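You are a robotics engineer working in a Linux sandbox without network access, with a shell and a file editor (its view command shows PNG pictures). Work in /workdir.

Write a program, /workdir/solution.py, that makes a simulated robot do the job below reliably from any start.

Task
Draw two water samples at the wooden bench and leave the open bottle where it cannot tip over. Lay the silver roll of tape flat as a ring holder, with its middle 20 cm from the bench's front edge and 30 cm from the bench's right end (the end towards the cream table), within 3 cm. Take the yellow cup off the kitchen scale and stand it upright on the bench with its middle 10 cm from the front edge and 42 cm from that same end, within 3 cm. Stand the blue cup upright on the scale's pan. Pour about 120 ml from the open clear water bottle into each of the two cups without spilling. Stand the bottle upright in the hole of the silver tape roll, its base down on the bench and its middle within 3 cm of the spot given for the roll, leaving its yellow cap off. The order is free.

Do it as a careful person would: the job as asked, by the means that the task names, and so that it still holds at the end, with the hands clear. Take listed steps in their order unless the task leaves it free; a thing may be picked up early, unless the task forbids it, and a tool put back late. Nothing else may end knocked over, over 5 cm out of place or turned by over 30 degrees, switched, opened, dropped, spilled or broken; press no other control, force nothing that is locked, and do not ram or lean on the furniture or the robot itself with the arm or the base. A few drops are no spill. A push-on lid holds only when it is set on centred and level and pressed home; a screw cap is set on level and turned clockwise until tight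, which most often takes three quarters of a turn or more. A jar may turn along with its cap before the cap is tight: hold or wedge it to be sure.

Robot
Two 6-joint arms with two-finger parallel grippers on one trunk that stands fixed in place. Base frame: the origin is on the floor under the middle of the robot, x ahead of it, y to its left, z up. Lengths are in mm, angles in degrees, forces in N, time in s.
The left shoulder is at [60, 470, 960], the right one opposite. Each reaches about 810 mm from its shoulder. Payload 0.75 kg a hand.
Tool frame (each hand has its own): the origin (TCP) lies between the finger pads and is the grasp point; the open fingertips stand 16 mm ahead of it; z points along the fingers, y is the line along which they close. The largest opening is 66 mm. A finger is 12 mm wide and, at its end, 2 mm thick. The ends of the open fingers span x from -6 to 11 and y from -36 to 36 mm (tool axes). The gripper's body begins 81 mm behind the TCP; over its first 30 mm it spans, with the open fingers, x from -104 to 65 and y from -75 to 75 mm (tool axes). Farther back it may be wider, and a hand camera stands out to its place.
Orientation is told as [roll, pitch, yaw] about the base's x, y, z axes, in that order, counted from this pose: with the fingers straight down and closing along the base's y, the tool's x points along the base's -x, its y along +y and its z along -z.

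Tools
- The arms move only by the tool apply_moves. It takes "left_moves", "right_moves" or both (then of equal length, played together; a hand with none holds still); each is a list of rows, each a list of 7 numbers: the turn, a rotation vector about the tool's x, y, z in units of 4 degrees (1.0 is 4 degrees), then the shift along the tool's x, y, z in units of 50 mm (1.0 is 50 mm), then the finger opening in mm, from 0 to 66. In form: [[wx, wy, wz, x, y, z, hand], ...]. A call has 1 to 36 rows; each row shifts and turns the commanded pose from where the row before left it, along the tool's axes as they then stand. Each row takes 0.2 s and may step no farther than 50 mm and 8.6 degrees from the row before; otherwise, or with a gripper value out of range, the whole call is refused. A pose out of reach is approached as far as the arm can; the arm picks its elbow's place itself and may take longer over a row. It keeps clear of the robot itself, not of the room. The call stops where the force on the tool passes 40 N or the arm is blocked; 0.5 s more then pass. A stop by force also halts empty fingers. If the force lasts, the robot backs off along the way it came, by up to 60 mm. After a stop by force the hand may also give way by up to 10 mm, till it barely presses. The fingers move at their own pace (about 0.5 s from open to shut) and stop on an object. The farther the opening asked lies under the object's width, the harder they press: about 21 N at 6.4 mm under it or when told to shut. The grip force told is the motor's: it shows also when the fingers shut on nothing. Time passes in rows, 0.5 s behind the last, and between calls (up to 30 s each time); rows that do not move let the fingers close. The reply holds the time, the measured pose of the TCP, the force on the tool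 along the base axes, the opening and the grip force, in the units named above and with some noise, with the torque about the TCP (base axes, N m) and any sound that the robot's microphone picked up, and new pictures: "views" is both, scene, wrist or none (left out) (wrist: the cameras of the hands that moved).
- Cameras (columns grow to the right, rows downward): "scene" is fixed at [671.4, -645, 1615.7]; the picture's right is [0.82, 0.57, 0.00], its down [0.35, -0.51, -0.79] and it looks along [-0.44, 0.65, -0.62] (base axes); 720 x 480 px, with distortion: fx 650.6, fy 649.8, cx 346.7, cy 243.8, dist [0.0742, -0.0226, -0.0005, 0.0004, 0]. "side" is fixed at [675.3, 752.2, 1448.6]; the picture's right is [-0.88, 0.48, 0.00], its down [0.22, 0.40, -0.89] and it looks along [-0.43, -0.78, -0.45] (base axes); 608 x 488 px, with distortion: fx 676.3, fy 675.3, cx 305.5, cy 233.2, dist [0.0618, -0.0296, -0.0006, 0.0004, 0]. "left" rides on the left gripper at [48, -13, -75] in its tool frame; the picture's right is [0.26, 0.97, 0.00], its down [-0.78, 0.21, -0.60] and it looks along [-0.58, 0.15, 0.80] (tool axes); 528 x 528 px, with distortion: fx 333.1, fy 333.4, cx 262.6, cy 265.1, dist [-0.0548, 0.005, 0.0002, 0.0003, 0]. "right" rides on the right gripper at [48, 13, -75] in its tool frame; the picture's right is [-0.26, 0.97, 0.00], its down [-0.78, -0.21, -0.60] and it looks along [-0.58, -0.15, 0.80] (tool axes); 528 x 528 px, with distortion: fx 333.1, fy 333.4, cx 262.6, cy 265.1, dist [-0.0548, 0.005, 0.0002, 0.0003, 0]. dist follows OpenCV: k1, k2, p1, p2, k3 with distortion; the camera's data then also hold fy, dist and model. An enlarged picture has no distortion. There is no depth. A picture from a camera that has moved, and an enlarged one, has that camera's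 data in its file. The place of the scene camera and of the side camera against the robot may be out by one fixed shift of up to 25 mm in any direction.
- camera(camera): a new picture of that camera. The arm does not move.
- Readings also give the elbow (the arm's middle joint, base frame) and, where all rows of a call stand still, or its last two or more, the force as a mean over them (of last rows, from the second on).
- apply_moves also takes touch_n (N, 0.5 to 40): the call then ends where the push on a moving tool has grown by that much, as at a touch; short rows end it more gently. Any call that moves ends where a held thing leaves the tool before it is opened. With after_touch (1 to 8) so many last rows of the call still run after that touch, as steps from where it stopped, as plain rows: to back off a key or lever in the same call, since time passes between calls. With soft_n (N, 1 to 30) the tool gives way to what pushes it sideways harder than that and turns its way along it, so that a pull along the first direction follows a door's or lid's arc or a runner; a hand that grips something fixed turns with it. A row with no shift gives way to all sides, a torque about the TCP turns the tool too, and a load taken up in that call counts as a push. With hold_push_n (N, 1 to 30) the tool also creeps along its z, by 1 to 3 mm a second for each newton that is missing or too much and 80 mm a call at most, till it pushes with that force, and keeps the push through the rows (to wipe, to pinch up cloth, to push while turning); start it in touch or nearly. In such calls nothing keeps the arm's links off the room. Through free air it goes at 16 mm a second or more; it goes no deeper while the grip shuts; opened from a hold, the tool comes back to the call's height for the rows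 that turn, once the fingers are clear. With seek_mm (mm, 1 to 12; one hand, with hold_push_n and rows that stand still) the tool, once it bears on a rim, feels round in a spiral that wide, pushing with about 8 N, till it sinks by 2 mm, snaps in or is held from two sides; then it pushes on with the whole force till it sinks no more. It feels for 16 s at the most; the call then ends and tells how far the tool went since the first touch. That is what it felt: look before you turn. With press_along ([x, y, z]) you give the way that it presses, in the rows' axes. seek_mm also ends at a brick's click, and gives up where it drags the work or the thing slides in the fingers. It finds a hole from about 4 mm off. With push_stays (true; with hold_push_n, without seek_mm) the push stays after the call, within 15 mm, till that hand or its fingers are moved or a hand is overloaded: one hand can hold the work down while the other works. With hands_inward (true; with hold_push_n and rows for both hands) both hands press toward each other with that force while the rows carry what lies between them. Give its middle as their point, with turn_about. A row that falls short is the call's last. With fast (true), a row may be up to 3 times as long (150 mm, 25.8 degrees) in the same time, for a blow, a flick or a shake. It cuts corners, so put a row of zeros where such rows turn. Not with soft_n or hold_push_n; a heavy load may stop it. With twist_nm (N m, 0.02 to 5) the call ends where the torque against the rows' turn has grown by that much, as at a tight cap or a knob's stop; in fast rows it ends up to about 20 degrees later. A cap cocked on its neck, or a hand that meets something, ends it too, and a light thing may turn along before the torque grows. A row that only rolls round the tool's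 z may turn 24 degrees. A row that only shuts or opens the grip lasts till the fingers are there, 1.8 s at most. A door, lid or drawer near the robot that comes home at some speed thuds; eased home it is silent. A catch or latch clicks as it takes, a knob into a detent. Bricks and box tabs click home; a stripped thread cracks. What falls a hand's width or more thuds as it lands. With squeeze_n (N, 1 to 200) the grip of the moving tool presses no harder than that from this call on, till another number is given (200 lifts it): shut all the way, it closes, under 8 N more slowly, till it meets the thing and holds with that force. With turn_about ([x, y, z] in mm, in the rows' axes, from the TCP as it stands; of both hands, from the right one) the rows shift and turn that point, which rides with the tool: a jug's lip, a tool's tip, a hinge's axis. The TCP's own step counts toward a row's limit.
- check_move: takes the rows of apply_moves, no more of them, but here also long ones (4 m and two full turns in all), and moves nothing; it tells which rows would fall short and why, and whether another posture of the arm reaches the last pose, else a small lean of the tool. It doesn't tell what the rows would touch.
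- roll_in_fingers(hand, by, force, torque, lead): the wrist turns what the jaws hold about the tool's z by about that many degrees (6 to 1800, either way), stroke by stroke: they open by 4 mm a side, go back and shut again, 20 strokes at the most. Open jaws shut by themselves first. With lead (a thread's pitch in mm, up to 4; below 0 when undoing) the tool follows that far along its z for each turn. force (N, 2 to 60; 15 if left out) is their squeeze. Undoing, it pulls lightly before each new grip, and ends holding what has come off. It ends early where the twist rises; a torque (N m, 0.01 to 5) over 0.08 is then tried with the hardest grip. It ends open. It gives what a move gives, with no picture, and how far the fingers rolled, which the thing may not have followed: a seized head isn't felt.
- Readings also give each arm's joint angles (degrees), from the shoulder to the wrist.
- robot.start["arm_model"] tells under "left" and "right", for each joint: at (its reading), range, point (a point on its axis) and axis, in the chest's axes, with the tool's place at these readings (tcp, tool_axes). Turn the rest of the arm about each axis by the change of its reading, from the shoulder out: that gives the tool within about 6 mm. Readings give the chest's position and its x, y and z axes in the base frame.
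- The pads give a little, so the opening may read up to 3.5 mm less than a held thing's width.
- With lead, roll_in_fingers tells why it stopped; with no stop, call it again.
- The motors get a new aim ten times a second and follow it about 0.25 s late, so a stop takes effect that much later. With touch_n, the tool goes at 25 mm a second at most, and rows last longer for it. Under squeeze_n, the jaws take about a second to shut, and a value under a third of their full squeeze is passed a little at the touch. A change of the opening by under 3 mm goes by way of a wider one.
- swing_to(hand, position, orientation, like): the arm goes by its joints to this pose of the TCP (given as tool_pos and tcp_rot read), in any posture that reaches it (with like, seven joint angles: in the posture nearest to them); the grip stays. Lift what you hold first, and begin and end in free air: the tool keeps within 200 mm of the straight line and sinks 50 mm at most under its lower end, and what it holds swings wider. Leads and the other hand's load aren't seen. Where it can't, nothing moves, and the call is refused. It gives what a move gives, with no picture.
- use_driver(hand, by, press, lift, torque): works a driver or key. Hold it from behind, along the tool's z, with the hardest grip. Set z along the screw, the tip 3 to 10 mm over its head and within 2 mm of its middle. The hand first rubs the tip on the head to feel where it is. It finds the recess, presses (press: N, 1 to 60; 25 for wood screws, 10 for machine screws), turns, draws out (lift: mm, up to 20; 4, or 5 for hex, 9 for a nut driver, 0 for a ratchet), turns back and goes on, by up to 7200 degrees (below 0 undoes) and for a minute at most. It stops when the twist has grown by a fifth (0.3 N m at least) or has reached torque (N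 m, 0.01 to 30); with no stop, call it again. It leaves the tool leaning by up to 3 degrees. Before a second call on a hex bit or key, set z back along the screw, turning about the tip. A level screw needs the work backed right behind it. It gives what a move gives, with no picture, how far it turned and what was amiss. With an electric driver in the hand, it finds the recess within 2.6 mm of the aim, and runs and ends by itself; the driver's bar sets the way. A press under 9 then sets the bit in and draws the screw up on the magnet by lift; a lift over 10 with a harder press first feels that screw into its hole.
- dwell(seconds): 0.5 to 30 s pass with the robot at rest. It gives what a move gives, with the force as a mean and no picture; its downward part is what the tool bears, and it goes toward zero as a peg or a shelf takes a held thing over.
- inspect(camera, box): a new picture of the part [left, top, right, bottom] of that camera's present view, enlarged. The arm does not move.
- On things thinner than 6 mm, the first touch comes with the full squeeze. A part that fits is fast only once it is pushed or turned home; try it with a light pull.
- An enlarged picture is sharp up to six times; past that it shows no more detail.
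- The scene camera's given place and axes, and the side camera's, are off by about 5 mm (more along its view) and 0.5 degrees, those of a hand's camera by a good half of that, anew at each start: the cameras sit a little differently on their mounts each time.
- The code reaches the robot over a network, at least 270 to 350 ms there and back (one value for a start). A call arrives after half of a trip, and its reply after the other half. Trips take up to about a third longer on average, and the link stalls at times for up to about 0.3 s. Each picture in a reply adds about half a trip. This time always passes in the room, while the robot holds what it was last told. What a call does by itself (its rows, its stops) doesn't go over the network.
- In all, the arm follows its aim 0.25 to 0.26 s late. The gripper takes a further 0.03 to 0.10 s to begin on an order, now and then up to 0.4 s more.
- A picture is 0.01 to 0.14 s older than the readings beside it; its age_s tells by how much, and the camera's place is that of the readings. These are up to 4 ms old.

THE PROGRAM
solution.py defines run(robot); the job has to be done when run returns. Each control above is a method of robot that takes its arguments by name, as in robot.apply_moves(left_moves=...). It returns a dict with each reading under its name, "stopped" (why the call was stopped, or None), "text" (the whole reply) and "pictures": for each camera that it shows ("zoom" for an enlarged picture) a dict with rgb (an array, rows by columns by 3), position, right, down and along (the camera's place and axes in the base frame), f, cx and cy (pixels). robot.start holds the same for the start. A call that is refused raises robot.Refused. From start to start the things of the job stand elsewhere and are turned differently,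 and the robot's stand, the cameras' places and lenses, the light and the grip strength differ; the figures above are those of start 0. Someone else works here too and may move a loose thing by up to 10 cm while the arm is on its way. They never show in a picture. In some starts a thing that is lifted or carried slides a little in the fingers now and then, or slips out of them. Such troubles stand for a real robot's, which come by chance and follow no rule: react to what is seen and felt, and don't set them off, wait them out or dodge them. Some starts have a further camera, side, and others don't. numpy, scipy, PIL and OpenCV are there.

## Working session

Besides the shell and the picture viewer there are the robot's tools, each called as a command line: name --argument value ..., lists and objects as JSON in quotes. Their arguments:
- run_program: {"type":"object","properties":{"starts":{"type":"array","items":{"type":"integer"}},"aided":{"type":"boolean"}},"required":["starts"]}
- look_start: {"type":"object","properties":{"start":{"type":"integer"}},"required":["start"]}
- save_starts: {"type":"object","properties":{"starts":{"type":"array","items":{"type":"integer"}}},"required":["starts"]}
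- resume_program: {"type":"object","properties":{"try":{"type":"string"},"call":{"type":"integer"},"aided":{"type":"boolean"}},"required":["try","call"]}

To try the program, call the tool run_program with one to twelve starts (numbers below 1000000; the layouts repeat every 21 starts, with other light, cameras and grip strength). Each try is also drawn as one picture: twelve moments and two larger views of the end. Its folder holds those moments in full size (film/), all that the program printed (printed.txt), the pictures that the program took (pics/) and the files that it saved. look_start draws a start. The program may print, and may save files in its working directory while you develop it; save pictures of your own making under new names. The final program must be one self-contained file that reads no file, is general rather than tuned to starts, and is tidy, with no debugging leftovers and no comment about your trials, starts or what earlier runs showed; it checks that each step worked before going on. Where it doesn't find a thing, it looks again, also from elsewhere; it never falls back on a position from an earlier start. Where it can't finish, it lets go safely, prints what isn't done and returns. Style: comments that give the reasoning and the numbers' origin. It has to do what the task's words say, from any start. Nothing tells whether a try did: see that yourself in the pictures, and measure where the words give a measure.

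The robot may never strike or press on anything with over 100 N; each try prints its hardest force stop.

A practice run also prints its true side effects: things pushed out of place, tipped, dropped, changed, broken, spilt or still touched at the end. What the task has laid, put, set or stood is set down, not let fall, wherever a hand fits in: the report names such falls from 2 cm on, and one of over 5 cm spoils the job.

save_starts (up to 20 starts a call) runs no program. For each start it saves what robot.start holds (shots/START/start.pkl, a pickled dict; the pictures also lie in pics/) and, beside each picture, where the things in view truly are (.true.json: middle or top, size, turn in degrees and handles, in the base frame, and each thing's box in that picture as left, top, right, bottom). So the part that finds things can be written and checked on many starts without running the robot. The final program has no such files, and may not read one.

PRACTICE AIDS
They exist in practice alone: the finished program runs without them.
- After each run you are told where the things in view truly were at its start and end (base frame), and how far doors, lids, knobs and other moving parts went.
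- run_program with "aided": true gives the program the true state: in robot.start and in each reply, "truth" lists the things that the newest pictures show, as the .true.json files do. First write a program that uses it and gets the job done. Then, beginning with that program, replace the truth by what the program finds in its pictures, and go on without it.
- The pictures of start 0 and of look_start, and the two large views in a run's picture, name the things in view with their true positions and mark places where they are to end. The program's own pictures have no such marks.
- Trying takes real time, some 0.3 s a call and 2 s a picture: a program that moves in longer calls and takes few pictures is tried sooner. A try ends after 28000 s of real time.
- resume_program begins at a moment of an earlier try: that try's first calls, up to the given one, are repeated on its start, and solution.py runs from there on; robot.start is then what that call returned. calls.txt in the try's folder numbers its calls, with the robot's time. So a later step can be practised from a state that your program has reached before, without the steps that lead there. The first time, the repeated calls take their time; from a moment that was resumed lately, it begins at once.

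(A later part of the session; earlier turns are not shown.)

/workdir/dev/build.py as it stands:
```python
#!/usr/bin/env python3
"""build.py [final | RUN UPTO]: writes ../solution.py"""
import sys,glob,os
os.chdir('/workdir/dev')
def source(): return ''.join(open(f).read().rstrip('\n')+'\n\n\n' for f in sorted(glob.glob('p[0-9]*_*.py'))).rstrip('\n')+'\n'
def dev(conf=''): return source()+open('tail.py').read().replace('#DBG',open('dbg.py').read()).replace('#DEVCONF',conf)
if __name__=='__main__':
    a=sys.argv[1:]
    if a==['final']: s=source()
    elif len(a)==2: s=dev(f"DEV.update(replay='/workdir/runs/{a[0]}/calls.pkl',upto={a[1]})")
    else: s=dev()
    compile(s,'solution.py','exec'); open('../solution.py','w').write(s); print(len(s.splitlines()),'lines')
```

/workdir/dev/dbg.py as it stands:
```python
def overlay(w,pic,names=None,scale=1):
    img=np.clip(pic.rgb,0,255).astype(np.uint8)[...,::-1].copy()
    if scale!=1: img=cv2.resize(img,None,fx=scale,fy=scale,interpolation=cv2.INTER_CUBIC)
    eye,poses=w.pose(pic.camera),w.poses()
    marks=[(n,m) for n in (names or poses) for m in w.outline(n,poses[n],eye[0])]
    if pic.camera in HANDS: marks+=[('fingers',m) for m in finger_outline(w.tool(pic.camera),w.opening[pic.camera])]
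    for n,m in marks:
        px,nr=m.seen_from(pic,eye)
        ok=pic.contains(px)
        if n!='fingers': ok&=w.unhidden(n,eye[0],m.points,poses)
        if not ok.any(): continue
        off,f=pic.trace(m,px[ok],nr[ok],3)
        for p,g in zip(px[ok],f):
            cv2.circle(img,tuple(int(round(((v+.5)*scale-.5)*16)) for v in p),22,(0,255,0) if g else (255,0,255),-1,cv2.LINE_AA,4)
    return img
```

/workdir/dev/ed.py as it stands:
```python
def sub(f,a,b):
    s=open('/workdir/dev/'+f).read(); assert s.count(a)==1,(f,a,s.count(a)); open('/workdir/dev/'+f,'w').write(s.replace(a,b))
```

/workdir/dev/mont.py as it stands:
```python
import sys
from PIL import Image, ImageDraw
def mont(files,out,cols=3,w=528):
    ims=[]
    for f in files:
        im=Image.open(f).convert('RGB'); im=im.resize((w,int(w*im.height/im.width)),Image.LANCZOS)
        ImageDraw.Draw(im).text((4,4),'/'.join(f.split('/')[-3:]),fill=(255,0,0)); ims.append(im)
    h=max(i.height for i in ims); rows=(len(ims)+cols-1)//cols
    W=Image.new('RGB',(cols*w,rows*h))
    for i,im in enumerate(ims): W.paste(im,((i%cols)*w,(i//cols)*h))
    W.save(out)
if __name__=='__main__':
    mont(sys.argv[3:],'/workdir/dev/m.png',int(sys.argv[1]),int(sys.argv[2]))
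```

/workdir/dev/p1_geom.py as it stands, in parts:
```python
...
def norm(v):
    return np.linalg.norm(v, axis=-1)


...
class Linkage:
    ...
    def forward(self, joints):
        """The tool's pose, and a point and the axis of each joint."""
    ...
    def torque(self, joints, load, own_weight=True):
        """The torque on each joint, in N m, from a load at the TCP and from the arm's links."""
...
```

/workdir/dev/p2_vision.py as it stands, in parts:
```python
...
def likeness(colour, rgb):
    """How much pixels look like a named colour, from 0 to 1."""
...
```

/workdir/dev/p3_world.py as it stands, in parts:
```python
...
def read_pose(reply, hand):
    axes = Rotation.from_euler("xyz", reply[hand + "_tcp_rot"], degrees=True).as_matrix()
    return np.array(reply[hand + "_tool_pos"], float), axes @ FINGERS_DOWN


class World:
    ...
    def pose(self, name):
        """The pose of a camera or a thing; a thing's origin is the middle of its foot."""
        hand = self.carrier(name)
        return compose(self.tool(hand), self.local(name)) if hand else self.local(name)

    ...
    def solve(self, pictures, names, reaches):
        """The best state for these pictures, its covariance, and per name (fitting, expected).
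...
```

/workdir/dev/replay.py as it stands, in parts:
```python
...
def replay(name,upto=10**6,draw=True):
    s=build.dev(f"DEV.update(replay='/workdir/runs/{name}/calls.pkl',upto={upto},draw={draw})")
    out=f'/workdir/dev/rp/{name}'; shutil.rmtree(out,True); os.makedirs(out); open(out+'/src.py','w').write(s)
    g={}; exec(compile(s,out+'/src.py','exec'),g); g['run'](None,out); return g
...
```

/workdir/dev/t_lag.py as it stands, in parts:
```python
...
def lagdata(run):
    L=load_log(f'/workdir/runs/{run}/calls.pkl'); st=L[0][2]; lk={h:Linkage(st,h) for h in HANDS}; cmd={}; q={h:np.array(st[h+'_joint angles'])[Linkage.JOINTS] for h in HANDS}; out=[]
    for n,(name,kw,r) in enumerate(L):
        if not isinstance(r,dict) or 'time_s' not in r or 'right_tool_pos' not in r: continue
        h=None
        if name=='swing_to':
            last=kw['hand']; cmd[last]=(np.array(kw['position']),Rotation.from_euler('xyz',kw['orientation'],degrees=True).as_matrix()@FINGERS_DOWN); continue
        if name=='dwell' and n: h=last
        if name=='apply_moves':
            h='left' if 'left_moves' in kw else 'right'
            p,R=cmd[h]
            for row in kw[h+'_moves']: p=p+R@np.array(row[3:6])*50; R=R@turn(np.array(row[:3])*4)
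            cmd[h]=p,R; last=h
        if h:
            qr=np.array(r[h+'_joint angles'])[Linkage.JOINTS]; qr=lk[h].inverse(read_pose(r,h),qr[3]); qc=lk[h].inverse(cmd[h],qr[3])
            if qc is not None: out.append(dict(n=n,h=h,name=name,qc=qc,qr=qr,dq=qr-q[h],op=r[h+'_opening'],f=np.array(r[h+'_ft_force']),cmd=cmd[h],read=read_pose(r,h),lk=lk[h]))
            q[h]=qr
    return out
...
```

```bash
cd /workdir/dev; cat > t_lag3.py <<'EOF'
exec(open('t_lag.py').read().split("if __name__")[0])
a,b=int(sys.argv[2]),int(sys.argv[3])
for o in lagdata(sys.argv[1]):
    if a<=o['n']<=b: print(o['n'],o['h'][0],o['name'][:2],'q',o['qr'][[1,2,3,4]].round(1),'dq',o['dq'].round(1),'cmd-read',(o['qc']-o['qr']).round(2),'f',o['f'].round())
EOF
python3 t_lag3.py 010_start1 49 110; cd ../runs/010_start1; ls -l --time-style=+%H:%M:%S pics ov | awk '{print $6,$7}' | sed -n '1,200p' | tr '\n' ' ' | cut -c1-3000
```

```text
49 r ap q [ 33.2  90.1  21.1 -30.7] dq [-0.9  3.9 -7.1  0.5  3.4 -0.6] cmd-read [-0.  -0.4 -0.8  0.   0.2 -0.1] f [-11. -10.   2.]
50 r ap q [ 33.   90.3  21.2 -30.1] dq [ 0.1 -0.2  0.2  0.2  0.7 -0.1] cmd-read [ 0.3 -2.5 -0.1  0.3 -0.3 -0.4] f [13. 12. -7.]
51 r ap q [ 32.9  90.5  21.9 -30.4] dq [ 0.1 -0.1  0.2  0.7 -0.4 -0.5] cmd-read [ 0.2 -2.4 -0.4 -0.4  0.   0.1] f [12. 10. -1.]
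52 r ap q [ 31.7  90.   23.5 -28.5] dq [ 0.1 -1.2 -0.6  1.6  1.9 -1.7] cmd-read [ 0.2 -3.5 -1.2  0.2 -0.3 -0.6] f [  2.   0. -15.]
53 r ap q [ 31.4  89.6  24.6 -28.1] dq [ 0.  -0.3 -0.4  1.1  0.4 -1.6] cmd-read [-0.2 -3.6 -0.9 -0.9 -0.5  0.8] f [  4.   4. -14.]
57 l ap q [21.8 52.8 -2.  99.2] dq [  6.3  20.1  -9.6  -2.4 -14.9   9. ] cmd-read [ 0.2 -0.4 -0.4 -0.1 -0.8  0.3] f [-15.  14. -10.]
60 r ap q [ 48.9  52.1 -74.1 -18.6] dq [ -4.7  17.5 -37.5 -98.7   9.6  92.3] cmd-read [-0.1 -1.1 -1.   0.9 -0.4 -0.6] f [-16. -14.   2.]
65 r ap q [ 51.3  53.5 -51.3 -18.8] dq [ -0.6   2.4   1.4  22.8  -0.3 -83.7] cmd-read [ 0.1 -1.3 -0.5  0.5 -0.2 -0.6] f [-7. -9.  1.]
70 r ap q [ 51.5  52.9 -51.5 -18.7] dq [ 0.   0.2 -0.6 -0.2  0.1  0.7] cmd-read [-0.1 -1.3 -1.2 -0.1 -0.   0.1] f [-15. -16.   1.]
71 r ap q [ 51.7  52.  -49.5 -18.7] dq [ -0.3   0.2  -0.9   1.9   0.1 -12.2] cmd-read [-0.1 -1.2 -1.2 -0.8 -0.4  0.3] f [-12. -13.   2.]
72 r dw q [ 51.8  51.9 -50.7 -18.7] dq [-0.1  0.  -0.2 -1.2 -0.1  0.9] cmd-read [-0.1 -1.2 -1.1  0.3 -0.3 -0.7] f [-17. -14.   1.]
76 r ap q [ 51.9  51.7 -51.3 -18.5] dq [-0.1  0.1 -0.2 -0.5  0.2 -1.4] cmd-read [-0.1 -1.5 -0.7  0.8 -0.2 -1. ] f [-13. -12.   0.]
77 r dw q [ 51.9  51.6 -51.4 -18.5] dq [-0.   0.  -0.1 -0.2  0.   0.2] cmd-read [-0.1 -1.5 -0.6  1.  -0.2 -1.2] f [-11. -10.   0.]
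81 r ap q [ 51.9  52.9 -51.  -18.6] dq [-0.1 -0.   1.3  0.4 -0.  -3.6] cmd-read [ 0.  -4.4 -0.9  0.9 -0.2 -1.3] f [ 16.  18. -15.]
82 r dw q [ 51.9  52.9 -50.8 -18.6] dq [-0.  -0.   0.   0.2 -0.1 -0.3] cmd-read [ 0.  -4.4 -0.9  0.7 -0.1 -1. ] f [ 16.  16. -14.]
86 r ap q [ 51.6  52.9 -50.  -18.3] dq [ 0.1 -0.3  0.   0.8  0.3 -3.2] cmd-read [ 0.1 -4.9 -1.5  0.3 -0.2 -0.5] f [  8.   8. -16.]
87 r dw q [ 51.5  52.7 -50.4 -18.2] dq [-0.  -0.  -0.2 -0.4  0.1  0.4] cmd-read [ 0.1 -4.8 -1.3  0.8 -0.3 -0.9] f [  9.   9. -17.]
91 r ap q [ 51.2  51.9 -50.2 -17.7] dq [ 0.1 -0.3 -0.8  0.2  0.5 -2.1] cmd-read [ 0.  -5.2 -1.4 -0.  -0.6 -0.1] f [ 13.  10. -18.]
92 r dw q [ 51.1  51.7 -50.8 -17.7] dq [ 0.  -0.1 -0.1 -0.7 -0.   0.5] cmd-read [-0.  -5.1 -1.2  0.7 -0.5 -0.6] f [  8.   8. -17.]
96 r ap q [ 51.   51.3 -51.3 -18.3] dq [-0.  -0.2 -0.4 -0.5 -0.6 -1.5] cmd-read [-0.1 -5.1 -1.1  0.  -0.1 -0.2] f [ 12.  13. -16.]
97 r dw q [ 50.9  51.4 -50.5 -18.4] dq [ 0.  -0.1  0.   0.8 -0.1 -1. ] cmd-read [-0.1 -5.  -1.1 -0.8 -0.   0.8] f [ 18.  18. -16.]
101 r ap q [ 50.6  51.4 -51.  -18.1] dq [ 0.  -0.2  0.  -0.6  0.3  0.2] cmd-read [-0.1 -1.5 -1.  -0.3  0.2  0.3] f [-10. -11.  -1.]
102 r dw q [ 50.7  51.3 -51.2 -18.1] dq [-0.   0.  -0.1 -0.1  0.   0.1] cmd-read [-0.1 -1.5 -0.9 -0.2  0.2  0.2] f [ -8. -10.  -1.]
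106 r ap q [ 50.4  52.1 -70.  -17.3] dq [  0.7  -0.2   0.7 -18.8   0.8  83.9] cmd-read [ 0.4 -6.3 -0.6 -4.3 -1.2 21.7] f [ 4.  3. -0.]
108 r dw q [ 50.4  52.3 -69.8 -17.5] dq [ 0.1 -0.1  0.2  0.2 -0.2 -0.1] cmd-read [ 0.1 -3.7 -0.2 -0.4 -0.3  0.3] f [ 15.  16. -11.]
    20:58:03 000_left.jpg 20:58:03 000_right.jpg 20:58:12 000_scene.jpg 20:58:12 000_side.jpg 20:58:25 003_right.jpg 20:58:32 006_left.jpg 20:58:40 009_right.jpg 20:58:56 012_right.jpg 20:59:13 014_scene.jpg 20:59:13 015_side.jpg 20:59:12 016_right.jpg 20:59:28 018_right.jpg 20:59:55 023_scene.jpg 20:59:55 024_side.jpg 20:59:55 025_right.jpg 21:00:13 027_scene.jpg 21:00:13 028_side.jpg 21:00:13 029_right.jpg 21:00:40 037_right.jpg 21:01:00 042_right.jpg 21:01:09 044_right.jpg 21:01:52 054_scene.jpg 21:01:52 055_side.jpg 21:01:52 056_right.jpg 21:02:09 058_left.jpg 21:02:12 059_left.jpg 21:02:37 061_scene.jpg 21:02:37 062_side.jpg 21:02:37 063_left.jpg 21:02:37 064_right.jpg 21:03:15 066_scene.jpg 21:03:15 067_side.jpg 21:03:15 068_left.jpg 21:03:15 069_right.jpg 21:04:04 073_left.jpg 21:04:04 074_right.jpg 21:04:15 075_left.jpg 21:04:43 078_left.jpg 21:04:43 079_right.jpg 21:04:49 080_left.jpg 21:05:16 083_left.jpg 21:05:16 084_right.jpg 21:05:26 085_left.jpg 21:06:29 088_left.jpg 21:06:29 089_right.jpg 21:06:54 090_left.jpg 21:08:25 093_left.jpg 21:08:25 094_right.jpg 21:08:52 095_left.jpg 21:10:09 098_left.jpg 21:10:09 099_right.jpg 21:10:33 100_left.jpg 21:12:03 103_left.jpg 21:12:03 104_right.jpg 21:12:24 105_left.jpg       00:00:00 000_left.json 00:00:00 000_left.png 00:00:00 000_right.json 00:00:00 000_right.png 00:00:00 000_scene.json 00:00:00 000_scene.png 00:00:00 000_side.json 00:00:00 000_side.png 00:00:00 004_right.json 00:00:00 004_right.png 00:00:00 008_left.json 00:00:00 008_left.png 00:00:00 012_right.json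 00:00:00 012_right.png 00:00:00 016_right.json 00:00:00 016_right.png 00:00:00 019_zoom.json 00:00:00 019_zoom.png 00:00:00 020_zoom.json 00:00:00 020_zoom.png 00:00:00 021_right.json 00:00:00 021_right.png 00:00:00 024_right.json 00:00:00 024_right.png 00:00:00 030_zoom.json 00:00:00 030_zoom.png 00:00:00 031_zoom.json 00:00:00 031_zoom.png 00:00:00 033_right.json 00:00:00 033_right.png 00:00:00 036_zoom.json 00:00:00 036_zoom.png 00:00:00 037_zoom.json 00:00:00 037_zoom.png 00:00:00 038_right.json 00:00:00 038_right.png 00:00:00 049_right.json 00:00:00 049_right.png 00:00:00 056_right.json 00:00:00 056_right.png 00:00:00 059_right.json 00:00:00 059_right.png 00:00:00 071_zoom.json 00:00:00 071_zoom.png 00:00:00 072_zoom.json 00:00:00 072_zoom.png 00:00:00 074_right.json 00:00:00 074_right.png 00:00:00 076_left.json 00:00:00 076_left.png 00:00:00 078_zoom.json 00:00:00 078_zoom.png 00:00:00 080_zoom.json 00:00:00 080_zoom.png 00:00:00 081_zoom.json 00:00:00 081_zoom.png 00:00:00 082_left.json 00:00:00 082_left.png 00:00:00 084_right.json 00:00:00 084_right.png 00:00:00 087_zoom.json 00:00:00 087_zoom.png 00:00:00 088_zoom.json 00:00:00 088_zoom.png 00:00:00 089_left.json 00:00:00 089_left.png 00:00:00 090_right.json 00:00:00 090_right.png 00:00:00 095_left.json 00:00:00 095_left.png 00:00:00 096_right.json 00:00:00 096_right.png 00:00:00 097_zoom.json 00:00:00 097_zoom.png 00:00:00 101_left.json 00:00:00 101_left.png 00:00:00 1
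```

```bash
cd /workdir/dev; sed -i "s/f=np.array(r\[h+'_ft_force'\]),/f=np.array(r[h+'_ft_force']),m=np.array(r[h+'_wrist_torque']),/" t_lag.py
python3 - <<'EOF'
import sys; sys.path.insert(0,'/workdir/dev')
from ed import sub
sub('t_lag.py',"            cmd[h]=p,R; last=h\n","            cmd[h]=p,R; last=h\n            if r['stopped']: cmd[h]=read_pose(r,h)\n")
EOF
cat > t_lag4.py <<'EOF'
exec(open('t_lag.py').read().split("if __name__")[0])
np.set_printoptions(precision=3)
for run in sys.argv[1:]:
    D=lagdata(run); print(run,len(D))
    for o in D:
        o['load']=0 if o['op']>62 or 30<o['op']<52 else (250 if 15<o['op']<25 else (430 if o['op']>52 else 100))
        (p,R),pts,ax=o['lk'].forward(o['qr'])
        o['tr']=((np.cross(p-pts,o['f'])/1000+o['m'])*ax).sum(1)
        o['tg']=o['lk'].torque(o['qr'],0); o['tl']=o['lk'].torque(o['qr'],o['load'],False)
    TR=np.array([o['tr'] for o in D]);TG=np.array([o['tg'] for o in D]);TL=np.array([o['tl'] for o in D]);Y=np.array([o['qc']-o['qr'] for o in D]);DQ=np.array([o['dq'] for o in D])
    for j in range(6):
        A=np.c_[-TR[:,j],-TG[:,j],-TL[:,j],np.ones(len(D))]; x=np.linalg.lstsq(A,Y[:,j],rcond=1e-3)[0]; e=A@x-Y[:,j]
        m=abs(DQ[:,j])>.5; fr=-(TR[m,j]-TL[m,j])*np.sign(DQ[m,j])
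        print(j,'lag per (read,own,load,1)',x,'rms',e.std().round(2),'of',Y[:,j].std().round(2),'| friction Nm',np.percentile(fr,[10,50,90]).round(2))
EOF
python3 t_lag4.py 009_start0 010_start1
```

```text
009_start0 60
0 lag per (read,own,load,1) [0.004 0.    0.    0.015] rms 0.11 of 0.11 | friction Nm [-0.97  0.14  0.63]
1 lag per (read,own,load,1) [0.191 0.108 0.317 0.228] rms 0.52 of 1.45 | friction Nm [-2.19  2.21  5.09]
2 lag per (read,own,load,1) [ 0.117 -0.025  0.142 -0.34 ] rms 0.34 of 0.55 | friction Nm [-1.18  2.29  5.54]
3 lag per (read,own,load,1) [ 0.263  0.356 -0.881  0.004] rms 0.39 of 0.4 | friction Nm [-0.46 -0.07  0.26]
4 lag per (read,own,load,1) [-0.072 -0.208  0.32  -0.247] rms 0.32 of 0.34 | friction Nm [-2.38 -0.3   1.13]
5 lag per (read,own,load,1) [3.065 0.    0.    0.042] rms 0.38 of 0.44 | friction Nm [-0.04  0.02  0.17]
010_start1 52
0 lag per (read,own,load,1) [ 0.071  0.     0.    -0.029] rms 0.13 of 0.14 | friction Nm [-0.22  0.18  0.45]
1 lag per (read,own,load,1) [ 0.237  0.038  0.251 -0.361] rms 0.55 of 1.65 | friction Nm [-2.72  2.01  4.36]
2 lag per (read,own,load,1) [ 0.076  0.032  0.238 -0.002] rms 0.31 of 0.49 | friction Nm [-1.44  1.98  6.01]
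3 lag per (read,own,load,1) [-0.089  1.673 -0.28   0.04 ] rms 0.4 of 0.43 | friction Nm [-0.3   0.18  0.35]
4 lag per (read,own,load,1) [ 0.034  0.039  0.004 -0.148] rms 0.21 of 0.22 | friction Nm [-2.96  0.15  2.31]
5 lag per (read,own,load,1) [ 3.101  0.     0.    -0.028] rms 0.39 of 0.47 | friction Nm [-0.1   0.01  0.19]
```

```bash
cd /workdir/dev; cat > t_lag5.py <<'EOF'
exec(open('t_lag.py').read().split("if __name__")[0])
np.set_printoptions(precision=2)
D=[o for run in sys.argv[1:] for o in lagdata(run)]
for o in D:
    o['load']=0 if o['op']>62 or 30<o['op']<52 else (250 if 15<o['op']<25 else (430 if o['op']>52 else 100))
    (p,R),pts,ax=o['lk'].forward(o['qr']); o['Jv']=np.cross(ax,p-pts)/1000; o['Jw']=ax; o['Jc']=np.cross(ax,pts[3]-pts)/1000
    o['tg']=o['lk'].torque(o['qr'],0); o['lag']=o['qc']-o['qr']
F=np.concatenate([o['f'] for o in D]); print('n',len(D),'rms',F.std())
def test(name,G):
    A=np.vstack([np.c_[G(o)*o['lag'],(G(o)*o['tg'])[:,1:5]] for o in D]); x=np.linalg.lstsq(A,F,rcond=1e-4)[0]; e=A@x-F
    print(name,x,'rms',e.std().round(2),'mad',np.median(abs(e)).round(2))
for lam in (0,.01,.02,.03,.05,.1):
  for L in (1,.3,.1):
    def G(o):
        J=np.c_[o['Jv'],o['Jw']*L]; return (np.linalg.solve(J.T@J+lam**2*np.eye(6),J.T))[:3]
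    test(f'dls {lam} {L}',G)
test('pos',lambda o:np.linalg.pinv(o['Jv'])); test('wrist',lambda o:np.linalg.pinv(o['Jc']))
for o in D[-22:]: print(o['n'],o['lag'],o['f'],o['m'])
EOF
python3 t_lag5.py 009_start0 010_start1
```

```text
n 112 rms 9.161464490925058
dls 0 1 [-1.61 -2.4  -2.55  0.39  0.6  -0.07 -0.24  0.04  1.73  1.22] rms 4.03 mad 2.67
dls 0 0.3 [-1.61 -2.4  -2.55  0.39  0.6  -0.07 -0.24  0.04  1.73  1.22] rms 4.03 mad 2.67
dls 0 0.1 [-1.61 -2.4  -2.55  0.39  0.6  -0.07 -0.24  0.04  1.73  1.22] rms 4.03 mad 2.67
dls 0.01 1 [-1.67 -2.45 -2.61  0.43  0.66 -0.09 -0.25  0.03  1.73  1.26] rms 3.99 mad 2.56
dls 0.01 0.3 [-1.68 -2.45 -2.63  0.45  0.67 -0.09 -0.24  0.03  1.76  1.27] rms 3.99 mad 2.58
dls 0.01 0.1 [-1.82 -2.46 -2.7   0.6   0.66 -0.1  -0.24  0.04  2.07  1.41] rms 4.0 mad 2.65
dls 0.02 1 [-1.8  -2.58 -2.78  0.55  0.81 -0.15 -0.27  0.02  1.73  1.35] rms 3.91 mad 2.36
dls 0.02 0.3 [-1.85 -2.57 -2.81  0.62  0.8  -0.15 -0.26  0.02  1.87  1.41] rms 3.93 mad 2.41
dls 0.02 0.1 [-2.1  -2.58 -2.94  1.12  0.49 -0.07 -0.24  0.06  3.19  1.81] rms 4.0 mad 2.46
dls 0.03 1 [-1.98 -2.75 -3.01  0.74  0.99 -0.25 -0.3  -0.    1.78  1.51] rms 3.87 mad 2.16
dls 0.03 0.3 [-2.02 -2.73 -3.03  0.86  0.9  -0.22 -0.28  0.01  2.12  1.62] rms 3.89 mad 2.24
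dls 0.03 0.1 [-2.27 -2.72 -3.19  1.66 -0.07  0.26 -0.24  0.08  5.11  2.34] rms 4.04 mad 2.33
dls 0.05 1 [-2.31 -3.08 -3.52  1.17  1.18 -0.43 -0.34 -0.02  2.12  1.93] rms 4.0 mad 2.38
dls 0.05 0.3 [-2.3  -3.05 -3.53  1.44  0.84 -0.28 -0.32  0.01  3.19  2.15] rms 3.94 mad 2.16
dls 0.05 0.1 [-1.88 -3.04 -3.87  0.73 -1.86  1.75 -0.24  0.1   8.65  3.85] rms 4.13 mad 2.31
dls 0.1 1 [-2.8  -3.79 -4.87  1.87  0.45 -0.46 -0.38  0.02  3.71  3.14] rms 4.69 mad 3.08
dls 0.1 0.3 [-2.41 -3.94 -5.02  2.55 -0.6   0.15 -0.38  0.05  9.09  4.06] rms 4.35 mad 2.55
dls 0.1 0.1 [ -0.39  -3.98  -6.18 -11.59  -3.52  -1.23  -0.38   0.02   4.14  13.46] rms 4.21 mad 2.38
pos [ -1.4   -2.56  -3.73  -4.94  -1.23   0.    -0.2    0.1  -25.7    3.4 ] rms 4.94 mad 3.46
wrist [-1.18 -2.46 -2.26  0.    0.    0.   -0.3  -0.03  0.    0.  ] rms 4.23 mad 2.58
52 [ 0.2  -3.51 -1.21  0.22 -0.34 -0.58] [  1.6   0.5 -14.7] [ 0.15 -0.3  -0.12]
53 [-0.16 -3.62 -0.93 -0.92 -0.53  0.82] [  3.6   3.5 -14. ] [-0.03 -0.06  0.03]
57 [ 0.17 -0.42 -0.41 -0.08 -0.8   0.31] [-14.9  13.6 -10.3] [ 0.18  0.41 -0.05]
60 [-0.06 -1.13 -0.98  0.95 -0.38 -0.57] [-16.3 -13.8   1.8] [-0.03  0.11 -0.36]
65 [ 0.11 -1.29 -0.48  0.5  -0.18 -0.62] [-6.9 -8.7  0.9] [0.22 0.02 0.13]
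70 [-0.1  -1.26 -1.25 -0.13 -0.02  0.14] [-14.7 -16.5   0.9] [ 0.27 -0.02  0.26]
71 [-0.14 -1.19 -1.23 -0.85 -0.37  0.29] [-12.2 -13.3   1.5] [-0.03  0.02  0.02]
72 [-0.06 -1.23 -1.05  0.33 -0.3  -0.66] [-16.9 -14.5   0.6] [-0.12  0.3  -0.32]
76 [-0.1  -1.46 -0.67  0.84 -0.17 -1.01] [-12.7 -12.1   0.1] [0.29 0.05 0.21]
77 [-0.08 -1.5  -0.58  0.99 -0.18 -1.16] [-11.3 -10.5   0.3] [0.26 0.05 0.18]
81 [ 0.02 -4.44 -0.88  0.91 -0.18 -1.33] [ 16.4  18.4 -15.2] [ 0.06  0.22 -0.14]
82 [ 0.04 -4.4  -0.92  0.69 -0.13 -1.03] [ 15.7  16.1 -13.6] [ 0.05  0.2  -0.1 ]
86 [ 0.07 -4.86 -1.53  0.35 -0.2  -0.5 ] [  7.7   8.3 -16.5] [0.15 0.12 0.02]
87 [ 0.08 -4.82 -1.3   0.75 -0.31 -0.94] [  9.1   9.2 -16.6] [0.12 0.1  0.  ]
91 [ 0.01 -5.2  -1.35 -0.02 -0.58 -0.12] [ 12.7   9.6 -17.6] [ 0.13 -0.05  0.28]
92 [-0.   -5.1  -1.22  0.66 -0.53 -0.61] [  8.5   8.5 -17.1] [-0.02  0.21 -0.21]
96 [-0.06 -5.07 -1.1   0.02 -0.12 -0.22] [ 11.8  13.1 -15.5] [-0.08  0.3  -0.29]
97 [-0.06 -4.99 -1.14 -0.83 -0.04  0.77] [ 18.3  17.5 -15.8] [ 0.08 -0.09  0.23]
101 [-0.1  -1.46 -0.96 -0.33  0.19  0.34] [ -9.6 -11.3  -1. ] [0.23 0.02 0.2 ]
102 [-0.08 -1.48 -0.9  -0.19  0.19  0.21] [-8.3 -9.7 -1.4] [0.24 0.02 0.24]
106 [0. 0. 0. 0. 0. 0.] [ 4.2  3.2 -0.4] [0.16 0.05 0.26]
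108 [ 0.08 -3.71 -0.24 -0.4  -0.33  0.32] [ 15.   16.1 -10.7] [-0.22  0.04 -0.23]
```

```bash
cd /workdir/dev; cat > t_lag6.py <<'EOF'
exec(open('t_lag.py').read().split("if __name__")[0])
from scipy.optimize import least_squares
np.set_printoptions(precision=3)
D=[dict(o,run=run) for run in sys.argv[1:] for o in lagdata(run) if abs(o['qc']-o['qr']).max()>1e-6]
for o in D:
    o['load']=0 if o['op']>62 or 30<o['op']<52 else (250 if 15<o['op']<25 else (430 if o['op']>52 else 100))
    o['tg']=o['lk'].torque(o['qr'],0); o['tl']=o['lk'].torque(o['qr'],o['load'],False)
TG=np.array([o['tg'] for o in D]);TL=np.array([o['tl'] for o in D]);Y=np.array([o['qc']-o['qr'] for o in D]);DQ=np.array([o['dq'] for o in D]);RUN=np.array([o['run'] for o in D])
for j in (1,2,4):
    m=abs(DQ[:,j])>.18; s=np.sign(DQ[:,j]); A=np.c_[-TG[:,j],-TL[:,j],s*abs(TG+TL)[:,j],s]
    r=least_squares(lambda x:np.r_[A[m]@x-Y[m,j],.02*x],np.zeros(4),loss='cauchy',f_scale=.2); e=A@r.x-Y[:,j]
    print(j,m.sum(),'own,load,drag,stick',r.x,'mad',np.median(abs(e[m])).round(2),'p90',np.percentile(abs(e[m]),90).round(2))
    if j<3:
      for run in sys.argv[1:]:
        for sg in (-1,1):
            k=m&(s==sg)&(RUN==run); print('  ',run[:3],sg,' '.join(f"{a:.1f}+{b:.1f}:{y:.1f}" for a,b,y in sorted(zip(TG[k,j],TL[k,j],Y[k,j]))).replace('+0.0',''))
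EOF
python3 t_lag6.py 009_start0 010_start1
```

```text
1 60 own,load,drag,stick [0.167 0.247 0.068 0.492] mad 0.09 p90 0.31
   009 -1 6.7:-2.0 7.3:-2.2 9.1+2.7:-3.8 10.9+3.2:-3.6 11.0+3.2:-3.9 11.1+3.2:-4.1 11.1+3.2:-4.0
   009 1 4.6:0.0 5.1:0.0 5.5:-0.2 6.8:-0.2 7.8:-0.2 8.0:-0.5 8.0:-0.2 8.0:-0.4 8.3:-0.2 8.3:-0.3 8.4:-0.3 8.6:-0.2 8.6:-0.2 9.1:-0.3 9.5+1.3:-0.4 9.7+1.3:-0.8 9.7:-0.7 10.8+3.1:-1.0 11.0+3.2:-1.1 11.1+3.2:-1.3
   010 -1 4.8:-1.9 6.4:-2.0 6.9:-2.2 7.2+1.0:-2.8 8.5:-2.5 9.1+2.8:-3.5 9.1+2.8:-3.6 9.2:-2.5 11.1+3.2:-1.5 11.1+3.2:-4.9 11.1+3.2:-5.1 11.1+3.2:-5.2
   010 1 4.6:-0.1 5.1:-0.1 5.5:-0.1 6.9:-0.1 7.0:-0.2 7.1:-0.3 7.1:-0.3 7.2:-0.2 7.2:-0.2 8.1:-0.4 8.5:-0.3 8.5:-0.3 8.7:-0.3 9.2:-0.4 9.4+1.3:-0.7 9.5+1.3:-0.5 9.5+1.3:-0.6 9.5:-0.8 11.0+3.2:-1.1 11.1+3.2:-1.3 11.1+3.2:-1.2
2 75 own,load,drag,stick [0.085 0.207 0.014 0.278] mad 0.15 p90 0.54
   009 -1 4.0:-0.6 4.0:-0.8 4.1:-0.8 4.1:-1.0 4.1:-0.7 4.2:-0.8 4.2:-0.8 4.2:-0.7 4.3+0.7:-1.2 4.3:-0.7 4.3+0.7:-0.6 4.3:-0.8 4.4+1.8:-0.6 4.4:-0.2 4.4+0.7:-0.8 4.4+0.8:-1.3 4.9+2.0:-1.2 4.9+2.0:-1.4 5.0+2.0:-1.3 5.0+2.0:-1.5 5.0+2.0:-1.2 5.0+2.1:-0.7 5.0+2.1:-1.3 5.0+2.0:-1.4
   009 1 4.1:0.1 4.1:-0.8 4.1:-0.1 4.2:-0.1 4.3:0.3 4.4:-0.1 4.4:0.3 4.4:-0.7 4.4+0.7:0.8 4.4+0.7:0.5 4.9+2.0:-0.6 5.0:-0.3 5.0+2.0:-1.2 5.0+2.1:-0.4
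   010 -1 4.0:-0.5 4.0:-0.8 4.0:-0.1 4.0:-0.5 4.2:-0.7 4.2+0.7:-0.6 4.2:-0.9 4.3:-0.4 4.3:0.1 4.4:-0.8 4.4+0.7:-0.8 4.4:-0.4 4.4+0.7:-0.4 4.4+1.9:-1.2 4.5+1.9:-0.9 5.0+2.0:-1.2 5.0+2.0:-1.3 5.0+2.0:-1.2 5.0+2.0:-1.0 5.0+2.1:-1.3 5.0+2.1:-1.1 5.0+2.0:-1.0
   010 1 4.0:0.1 4.0:-0.4 4.1:-0.1 4.2:0.1 4.3:0.3 4.4+1.9:-0.4 4.4+0.7:0.1 4.4:-0.1 4.4+0.7:-0.0 4.4:0.2 4.4:-0.6 4.9+2.0:-0.5 4.9+2.0:-0.9 5.0+2.0:-0.2 5.1:-0.2
4 80 own,load,drag,stick [ 0.237  0.084 -0.203  0.2  ] mad 0.18 p90 0.48
```

```bash
cd /workdir; grep -n "search" runs/010_start1/log.txt | sed -n '1,14p' | cut -c1-120; python3 dev/mont.py 3 500 runs/010_start1/ov/012_right.jpg runs/010_start1/ov/018_right.jpg runs/010_start1/ov/093_left.jpg runs/010_start1/ov/094_right.jpg runs/010_start1/ov/066_scene.jpg runs/010_start1/ov/067_side.jpg
```

```text
4:  0     0s   search yellow 0.58 [514. 102. 918.]
6:  0     0s   search scale 0.41 [511.6 113.3 900. ]
8:  0     0s   search blue 0.52 [346.  84. 900.]
10:  0     0s   search tape 0.75 [ 370. -186.  900.]
14:  3    13s   search bottle 0.31 [550. -24. 900.]
20:  9    25s   search bench 0.27 [ 302. -452.  900.]
26: 12    40s   search tape 0.34 [ 303.4 -207.3  900. ]
30: 16    46s   search tape 0.73 [ 363.5 -176.1  900. ]
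35: 18    57s   search tape 0.52 [ 362.9 -175.7  900. ]
56: 37    94s   search tape 0.55 [ 499.7 -145.2  900. ]
63: 42   109s   search bottle 0.58 [545.6 -20.9 900. ]
67: 44   114s   search bottle 0.59 [544.1 -21.9 900. ]
85: 58   142s   search yellow 0.43 [498.1 120.8 918. ]
```

View /workdir/dev/m.png

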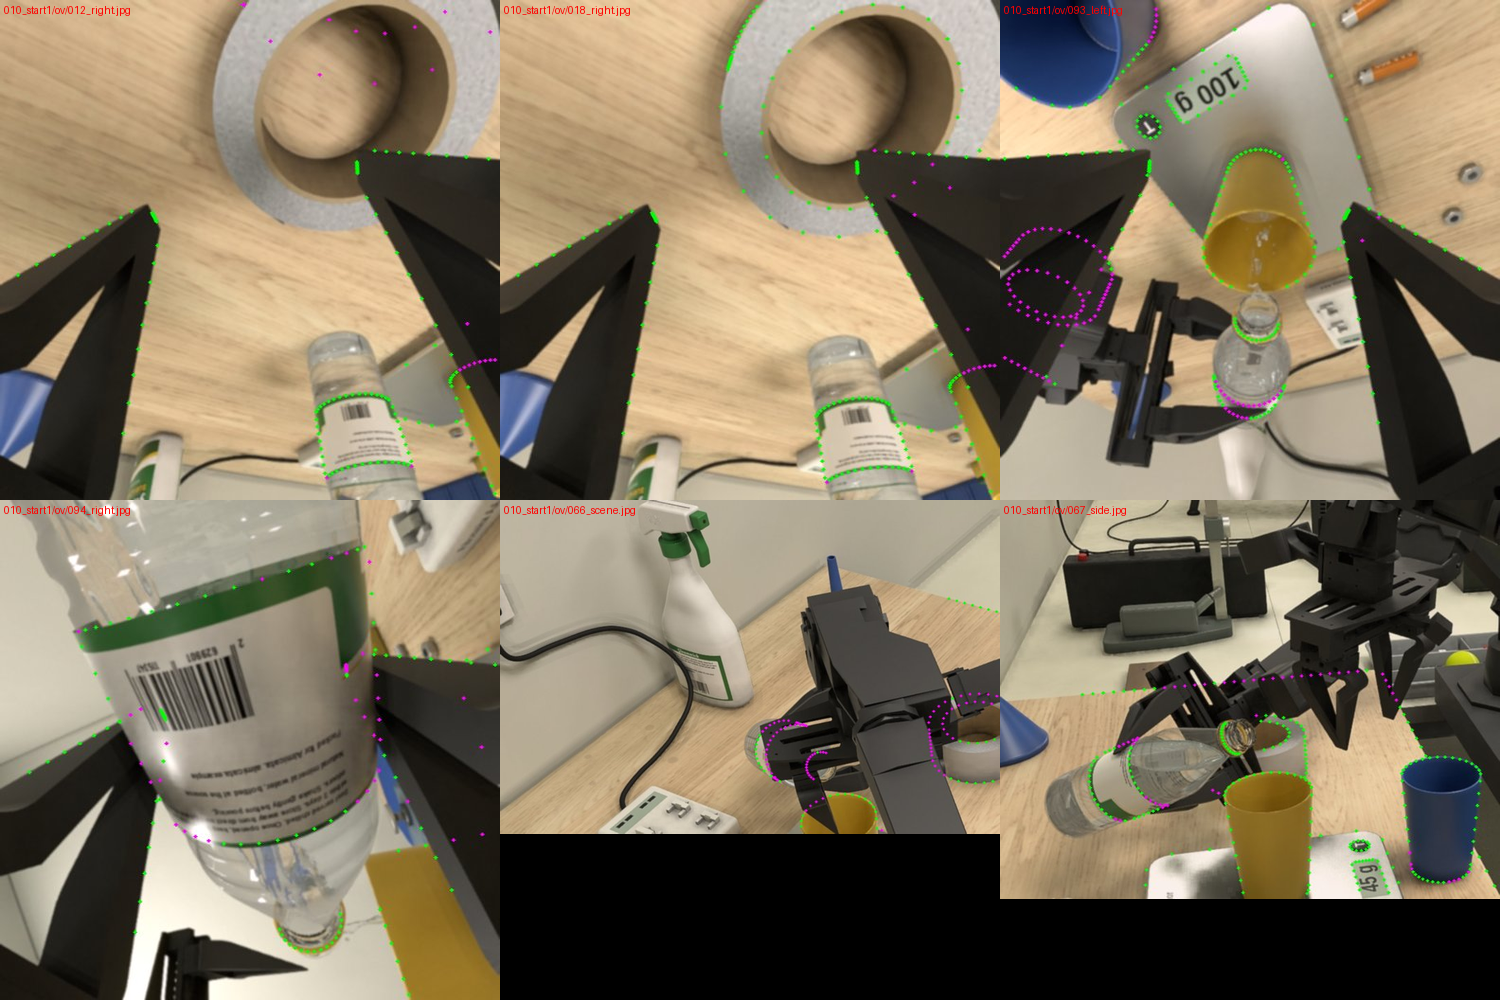

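```bash
cd /workdir/dev; cat > t_x.py <<'EOF'
import build,os,cProfile,pstats
s=build.dev("DEV.update(replay='/workdir/runs/010_start1/calls.pkl',upto=12,draw=False)")
g={}; exec(compile(s,'src','exec'),g); globals().update(g)
def grab(w,r,name,pics,places,axes,step):
    if name=='tape' and pics[0].camera=='right':
        n=int(len(places)**.5); S=r.reshape(n,n); c=n//2
        print(places.reshape(n,n,3)[c,c]); print((S[c-4:c+5,c-4:c+5]*100).round().astype(int))
        eye=w.pose('right'); print('reach',.7*step*pics[0].focal[0]/norm(places.mean(0)-eye[0]))
        m=[pics[0].maps[k] for k in pics[0].maps if k[0]=='silver'][0]; cv2.imwrite('m.png',np.hstack([m*255,likeness('silver',pics[0].rgb)*255]))
g['spy'](World,'rate',grab)
os.makedirs('rp/x',exist_ok=True); g['run'](None,'rp/x')
EOF
python3 t_x.py; tail -8 rp/x/log.txt | cut -c1-200
```

```text
[ 363.4 -177.3  900. ]
[[ -1   2   2   2   2   0 -13  -8  -6]
 [  0   0   2   0   1  -1  -7 -13  -6]
 [ -1   0   2   4   6   5  -2 -16  -7]
 [ -1  -1   3   7   9   9   4  -4 -13]
 [ -2  -1   5  10  25  21   7   6 -13]
 [ -2  -6   4   7  18  31  10   6  -4]
 [  0  -6   1   6  26  18   8   3  -4]
 [ -2  -4  -7  -1  20  13   2  -1  -9]
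 [  0  -1  -2   9   4   4  -2  -5  -4]]
reach 6.154353674365998
  9    25s   plan_pinch -> [-1,88,44.02,21.26]
 11    40s   move right [ 394. -213. 1009.]y44d88 err[-2.5  0.5 -1.9] 0.6deg q[38. 12. 84. -1. 82. -8.]
 12    40s   fit [right] seen bottle  
 12    40s   search tape 0.34 [ 303.4 -207.3  900. ]
 12    40s   fit [right] seen  MISSED ['tape'] tape=[ 303.4 -207.3  900. ] 
 12    40s END cpu 23 tape[ 363.4 -177.3  900. ] yellow[498.6 123.7 918. ] blue[341.  92. 900.] bottle[549.2 -19.5 900. ] scale[501.1 122.9 900. ] bench[ 303.3 -447.7  900. ]
 12    40s left mount [-1.2  0.8 -1.5 -0.   0.2 -0. ] off [-0.7  0.9 -2.   1.7  2.4 -0.2] give [0. 0. 0. 0. 0. 0.] base [ 0.5 -0.2  0.7 -0.   0.   0. ]
 12    40s right mount [-2.3 -1.6  0.8 -0.1  0.1  0.2] off [-0.4  0.3 -0.9  1.1 -0.3  1.8] give [ 0. -0. -0. -0. -0. -0.] base [-0.2 -0.2 -0.9  0.1  0.  -0. ][ WARN:0@19.707] global loadsave.cpp:1063 imwrite_ Unsupported depth image for selected encoder is fallbacked to CV_8U.
```

```bash
cd /workdir/dev; cat > t_prof.py <<'EOF'
import sys,replay,cProfile,pstats
p=cProfile.Profile(); p.enable(); replay.replay(sys.argv[1],int(sys.argv[2]),False); p.disable()
import io; s=io.StringIO(); pstats.Stats(p,stream=s).sort_stats('cumtime').print_stats(38)
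for l in s.getvalue().splitlines()[6:]: print(l.replace('/workdir/dev/rp/','').replace('/usr/local/lib/python3.13/','')[:130])
EOF
python3 t_prof.py 010_start1 105
```

```text
        1    0.001    0.001   59.738   59.738 /workdir/dev/replay.py:4(replay)
        1    0.000    0.000   58.652   58.652 010_start1/src.py:1681(run)
        1    0.000    0.000   58.590   58.590 010_start1/src.py:1556(run)
    179/5    0.005    0.000   58.590   11.718 010_start1/src.py:1640(g)
       45    0.003    0.000   35.577    0.791 010_start1/src.py:798(fit)
       45    0.477    0.011   35.573    0.791 010_start1/src.py:769(solve)
       22    0.001    0.000   33.527    1.524 010_start1/src.py:1127(study)
     3120    0.844    0.000   26.259    0.008 010_start1/src.py:731(measure)
       12    0.000    0.000   22.155    1.846 010_start1/src.py:1264(check_hold)
        1    0.003    0.003   21.690   21.690 010_start1/src.py:1493(pour)
       13    0.000    0.000   17.662    1.359 010_start1/src.py:863(locate)
        1    0.001    0.001   16.675   16.675 010_start1/src.py:1363(shift)
        1    0.004    0.004   14.689   14.689 010_start1/src.py:1230(survey)
       13    0.000    0.000   13.026    1.002 010_start1/src.py:842(find)
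       13    0.023    0.002   13.014    1.001 010_start1/src.py:829(search)
       49    0.057    0.001   12.910    0.263 010_start1/src.py:815(rate)
        4    0.000    0.000   12.163    3.041 010_start1/src.py:1235(seek)
        6    0.006    0.001   10.509    1.751 010_start1/src.py:1253(sight)
     8422    1.054    0.000   10.361    0.001 010_start1/src.py:338(seen_from)
     1778    0.572    0.000    9.898    0.006 010_start1/src.py:656(sensitivity)
    33595    7.759    0.000    9.407    0.000 010_start1/src.py:261(project)
    27236    0.109    0.000    9.249    0.000 010_start1/src.py:624(pose)
    16038    0.262    0.000    8.844    0.001 010_start1/src.py:589(tool)
       72    0.735    0.010    8.326    0.116 010_start1/src.py:705(aim_camera)
      815    0.014    0.000    5.799    0.007 010_start1/src.py:976(room)
     4588    0.181    0.000    5.777    0.001 010_start1/src.py:694(unhidden)
    45055    2.554    0.000    5.735    0.000 010_start1/src.py:169(forward)
     2636    0.019    0.000    5.568    0.002 010_start1/src.py:688(outline)
    14301    4.814    0.000    5.531    0.000 010_start1/src.py:435(behind)
        1    0.001    0.001    5.390    5.390 010_start1/src.py:1403(grasp_bottle)
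     2101    0.226    0.000    4.773    0.002 010_start1/src.py:346(round_outline)
        2    0.000    0.000    4.650    2.325 010_start1/src.py:1343(plan_pinch)
       72    0.000    0.000    4.642    0.064 010_start1/src.py:1355(<genexpr>)
       48    0.016    0.000    4.641    0.097 010_start1/src.py:1345(best_yaw)
        2    0.002    0.001    4.457    2.229 010_start1/src.py:1307(lift)
      711    0.268    0.000    4.308    0.006 010_start1/src.py:951(clearance)
     4190    0.133    0.000    4.211    0.001 010_start1/src.py:281(agreement)
     2764    0.956    0.000    4.204    0.002 010_start1/src.py:296(trace)
```

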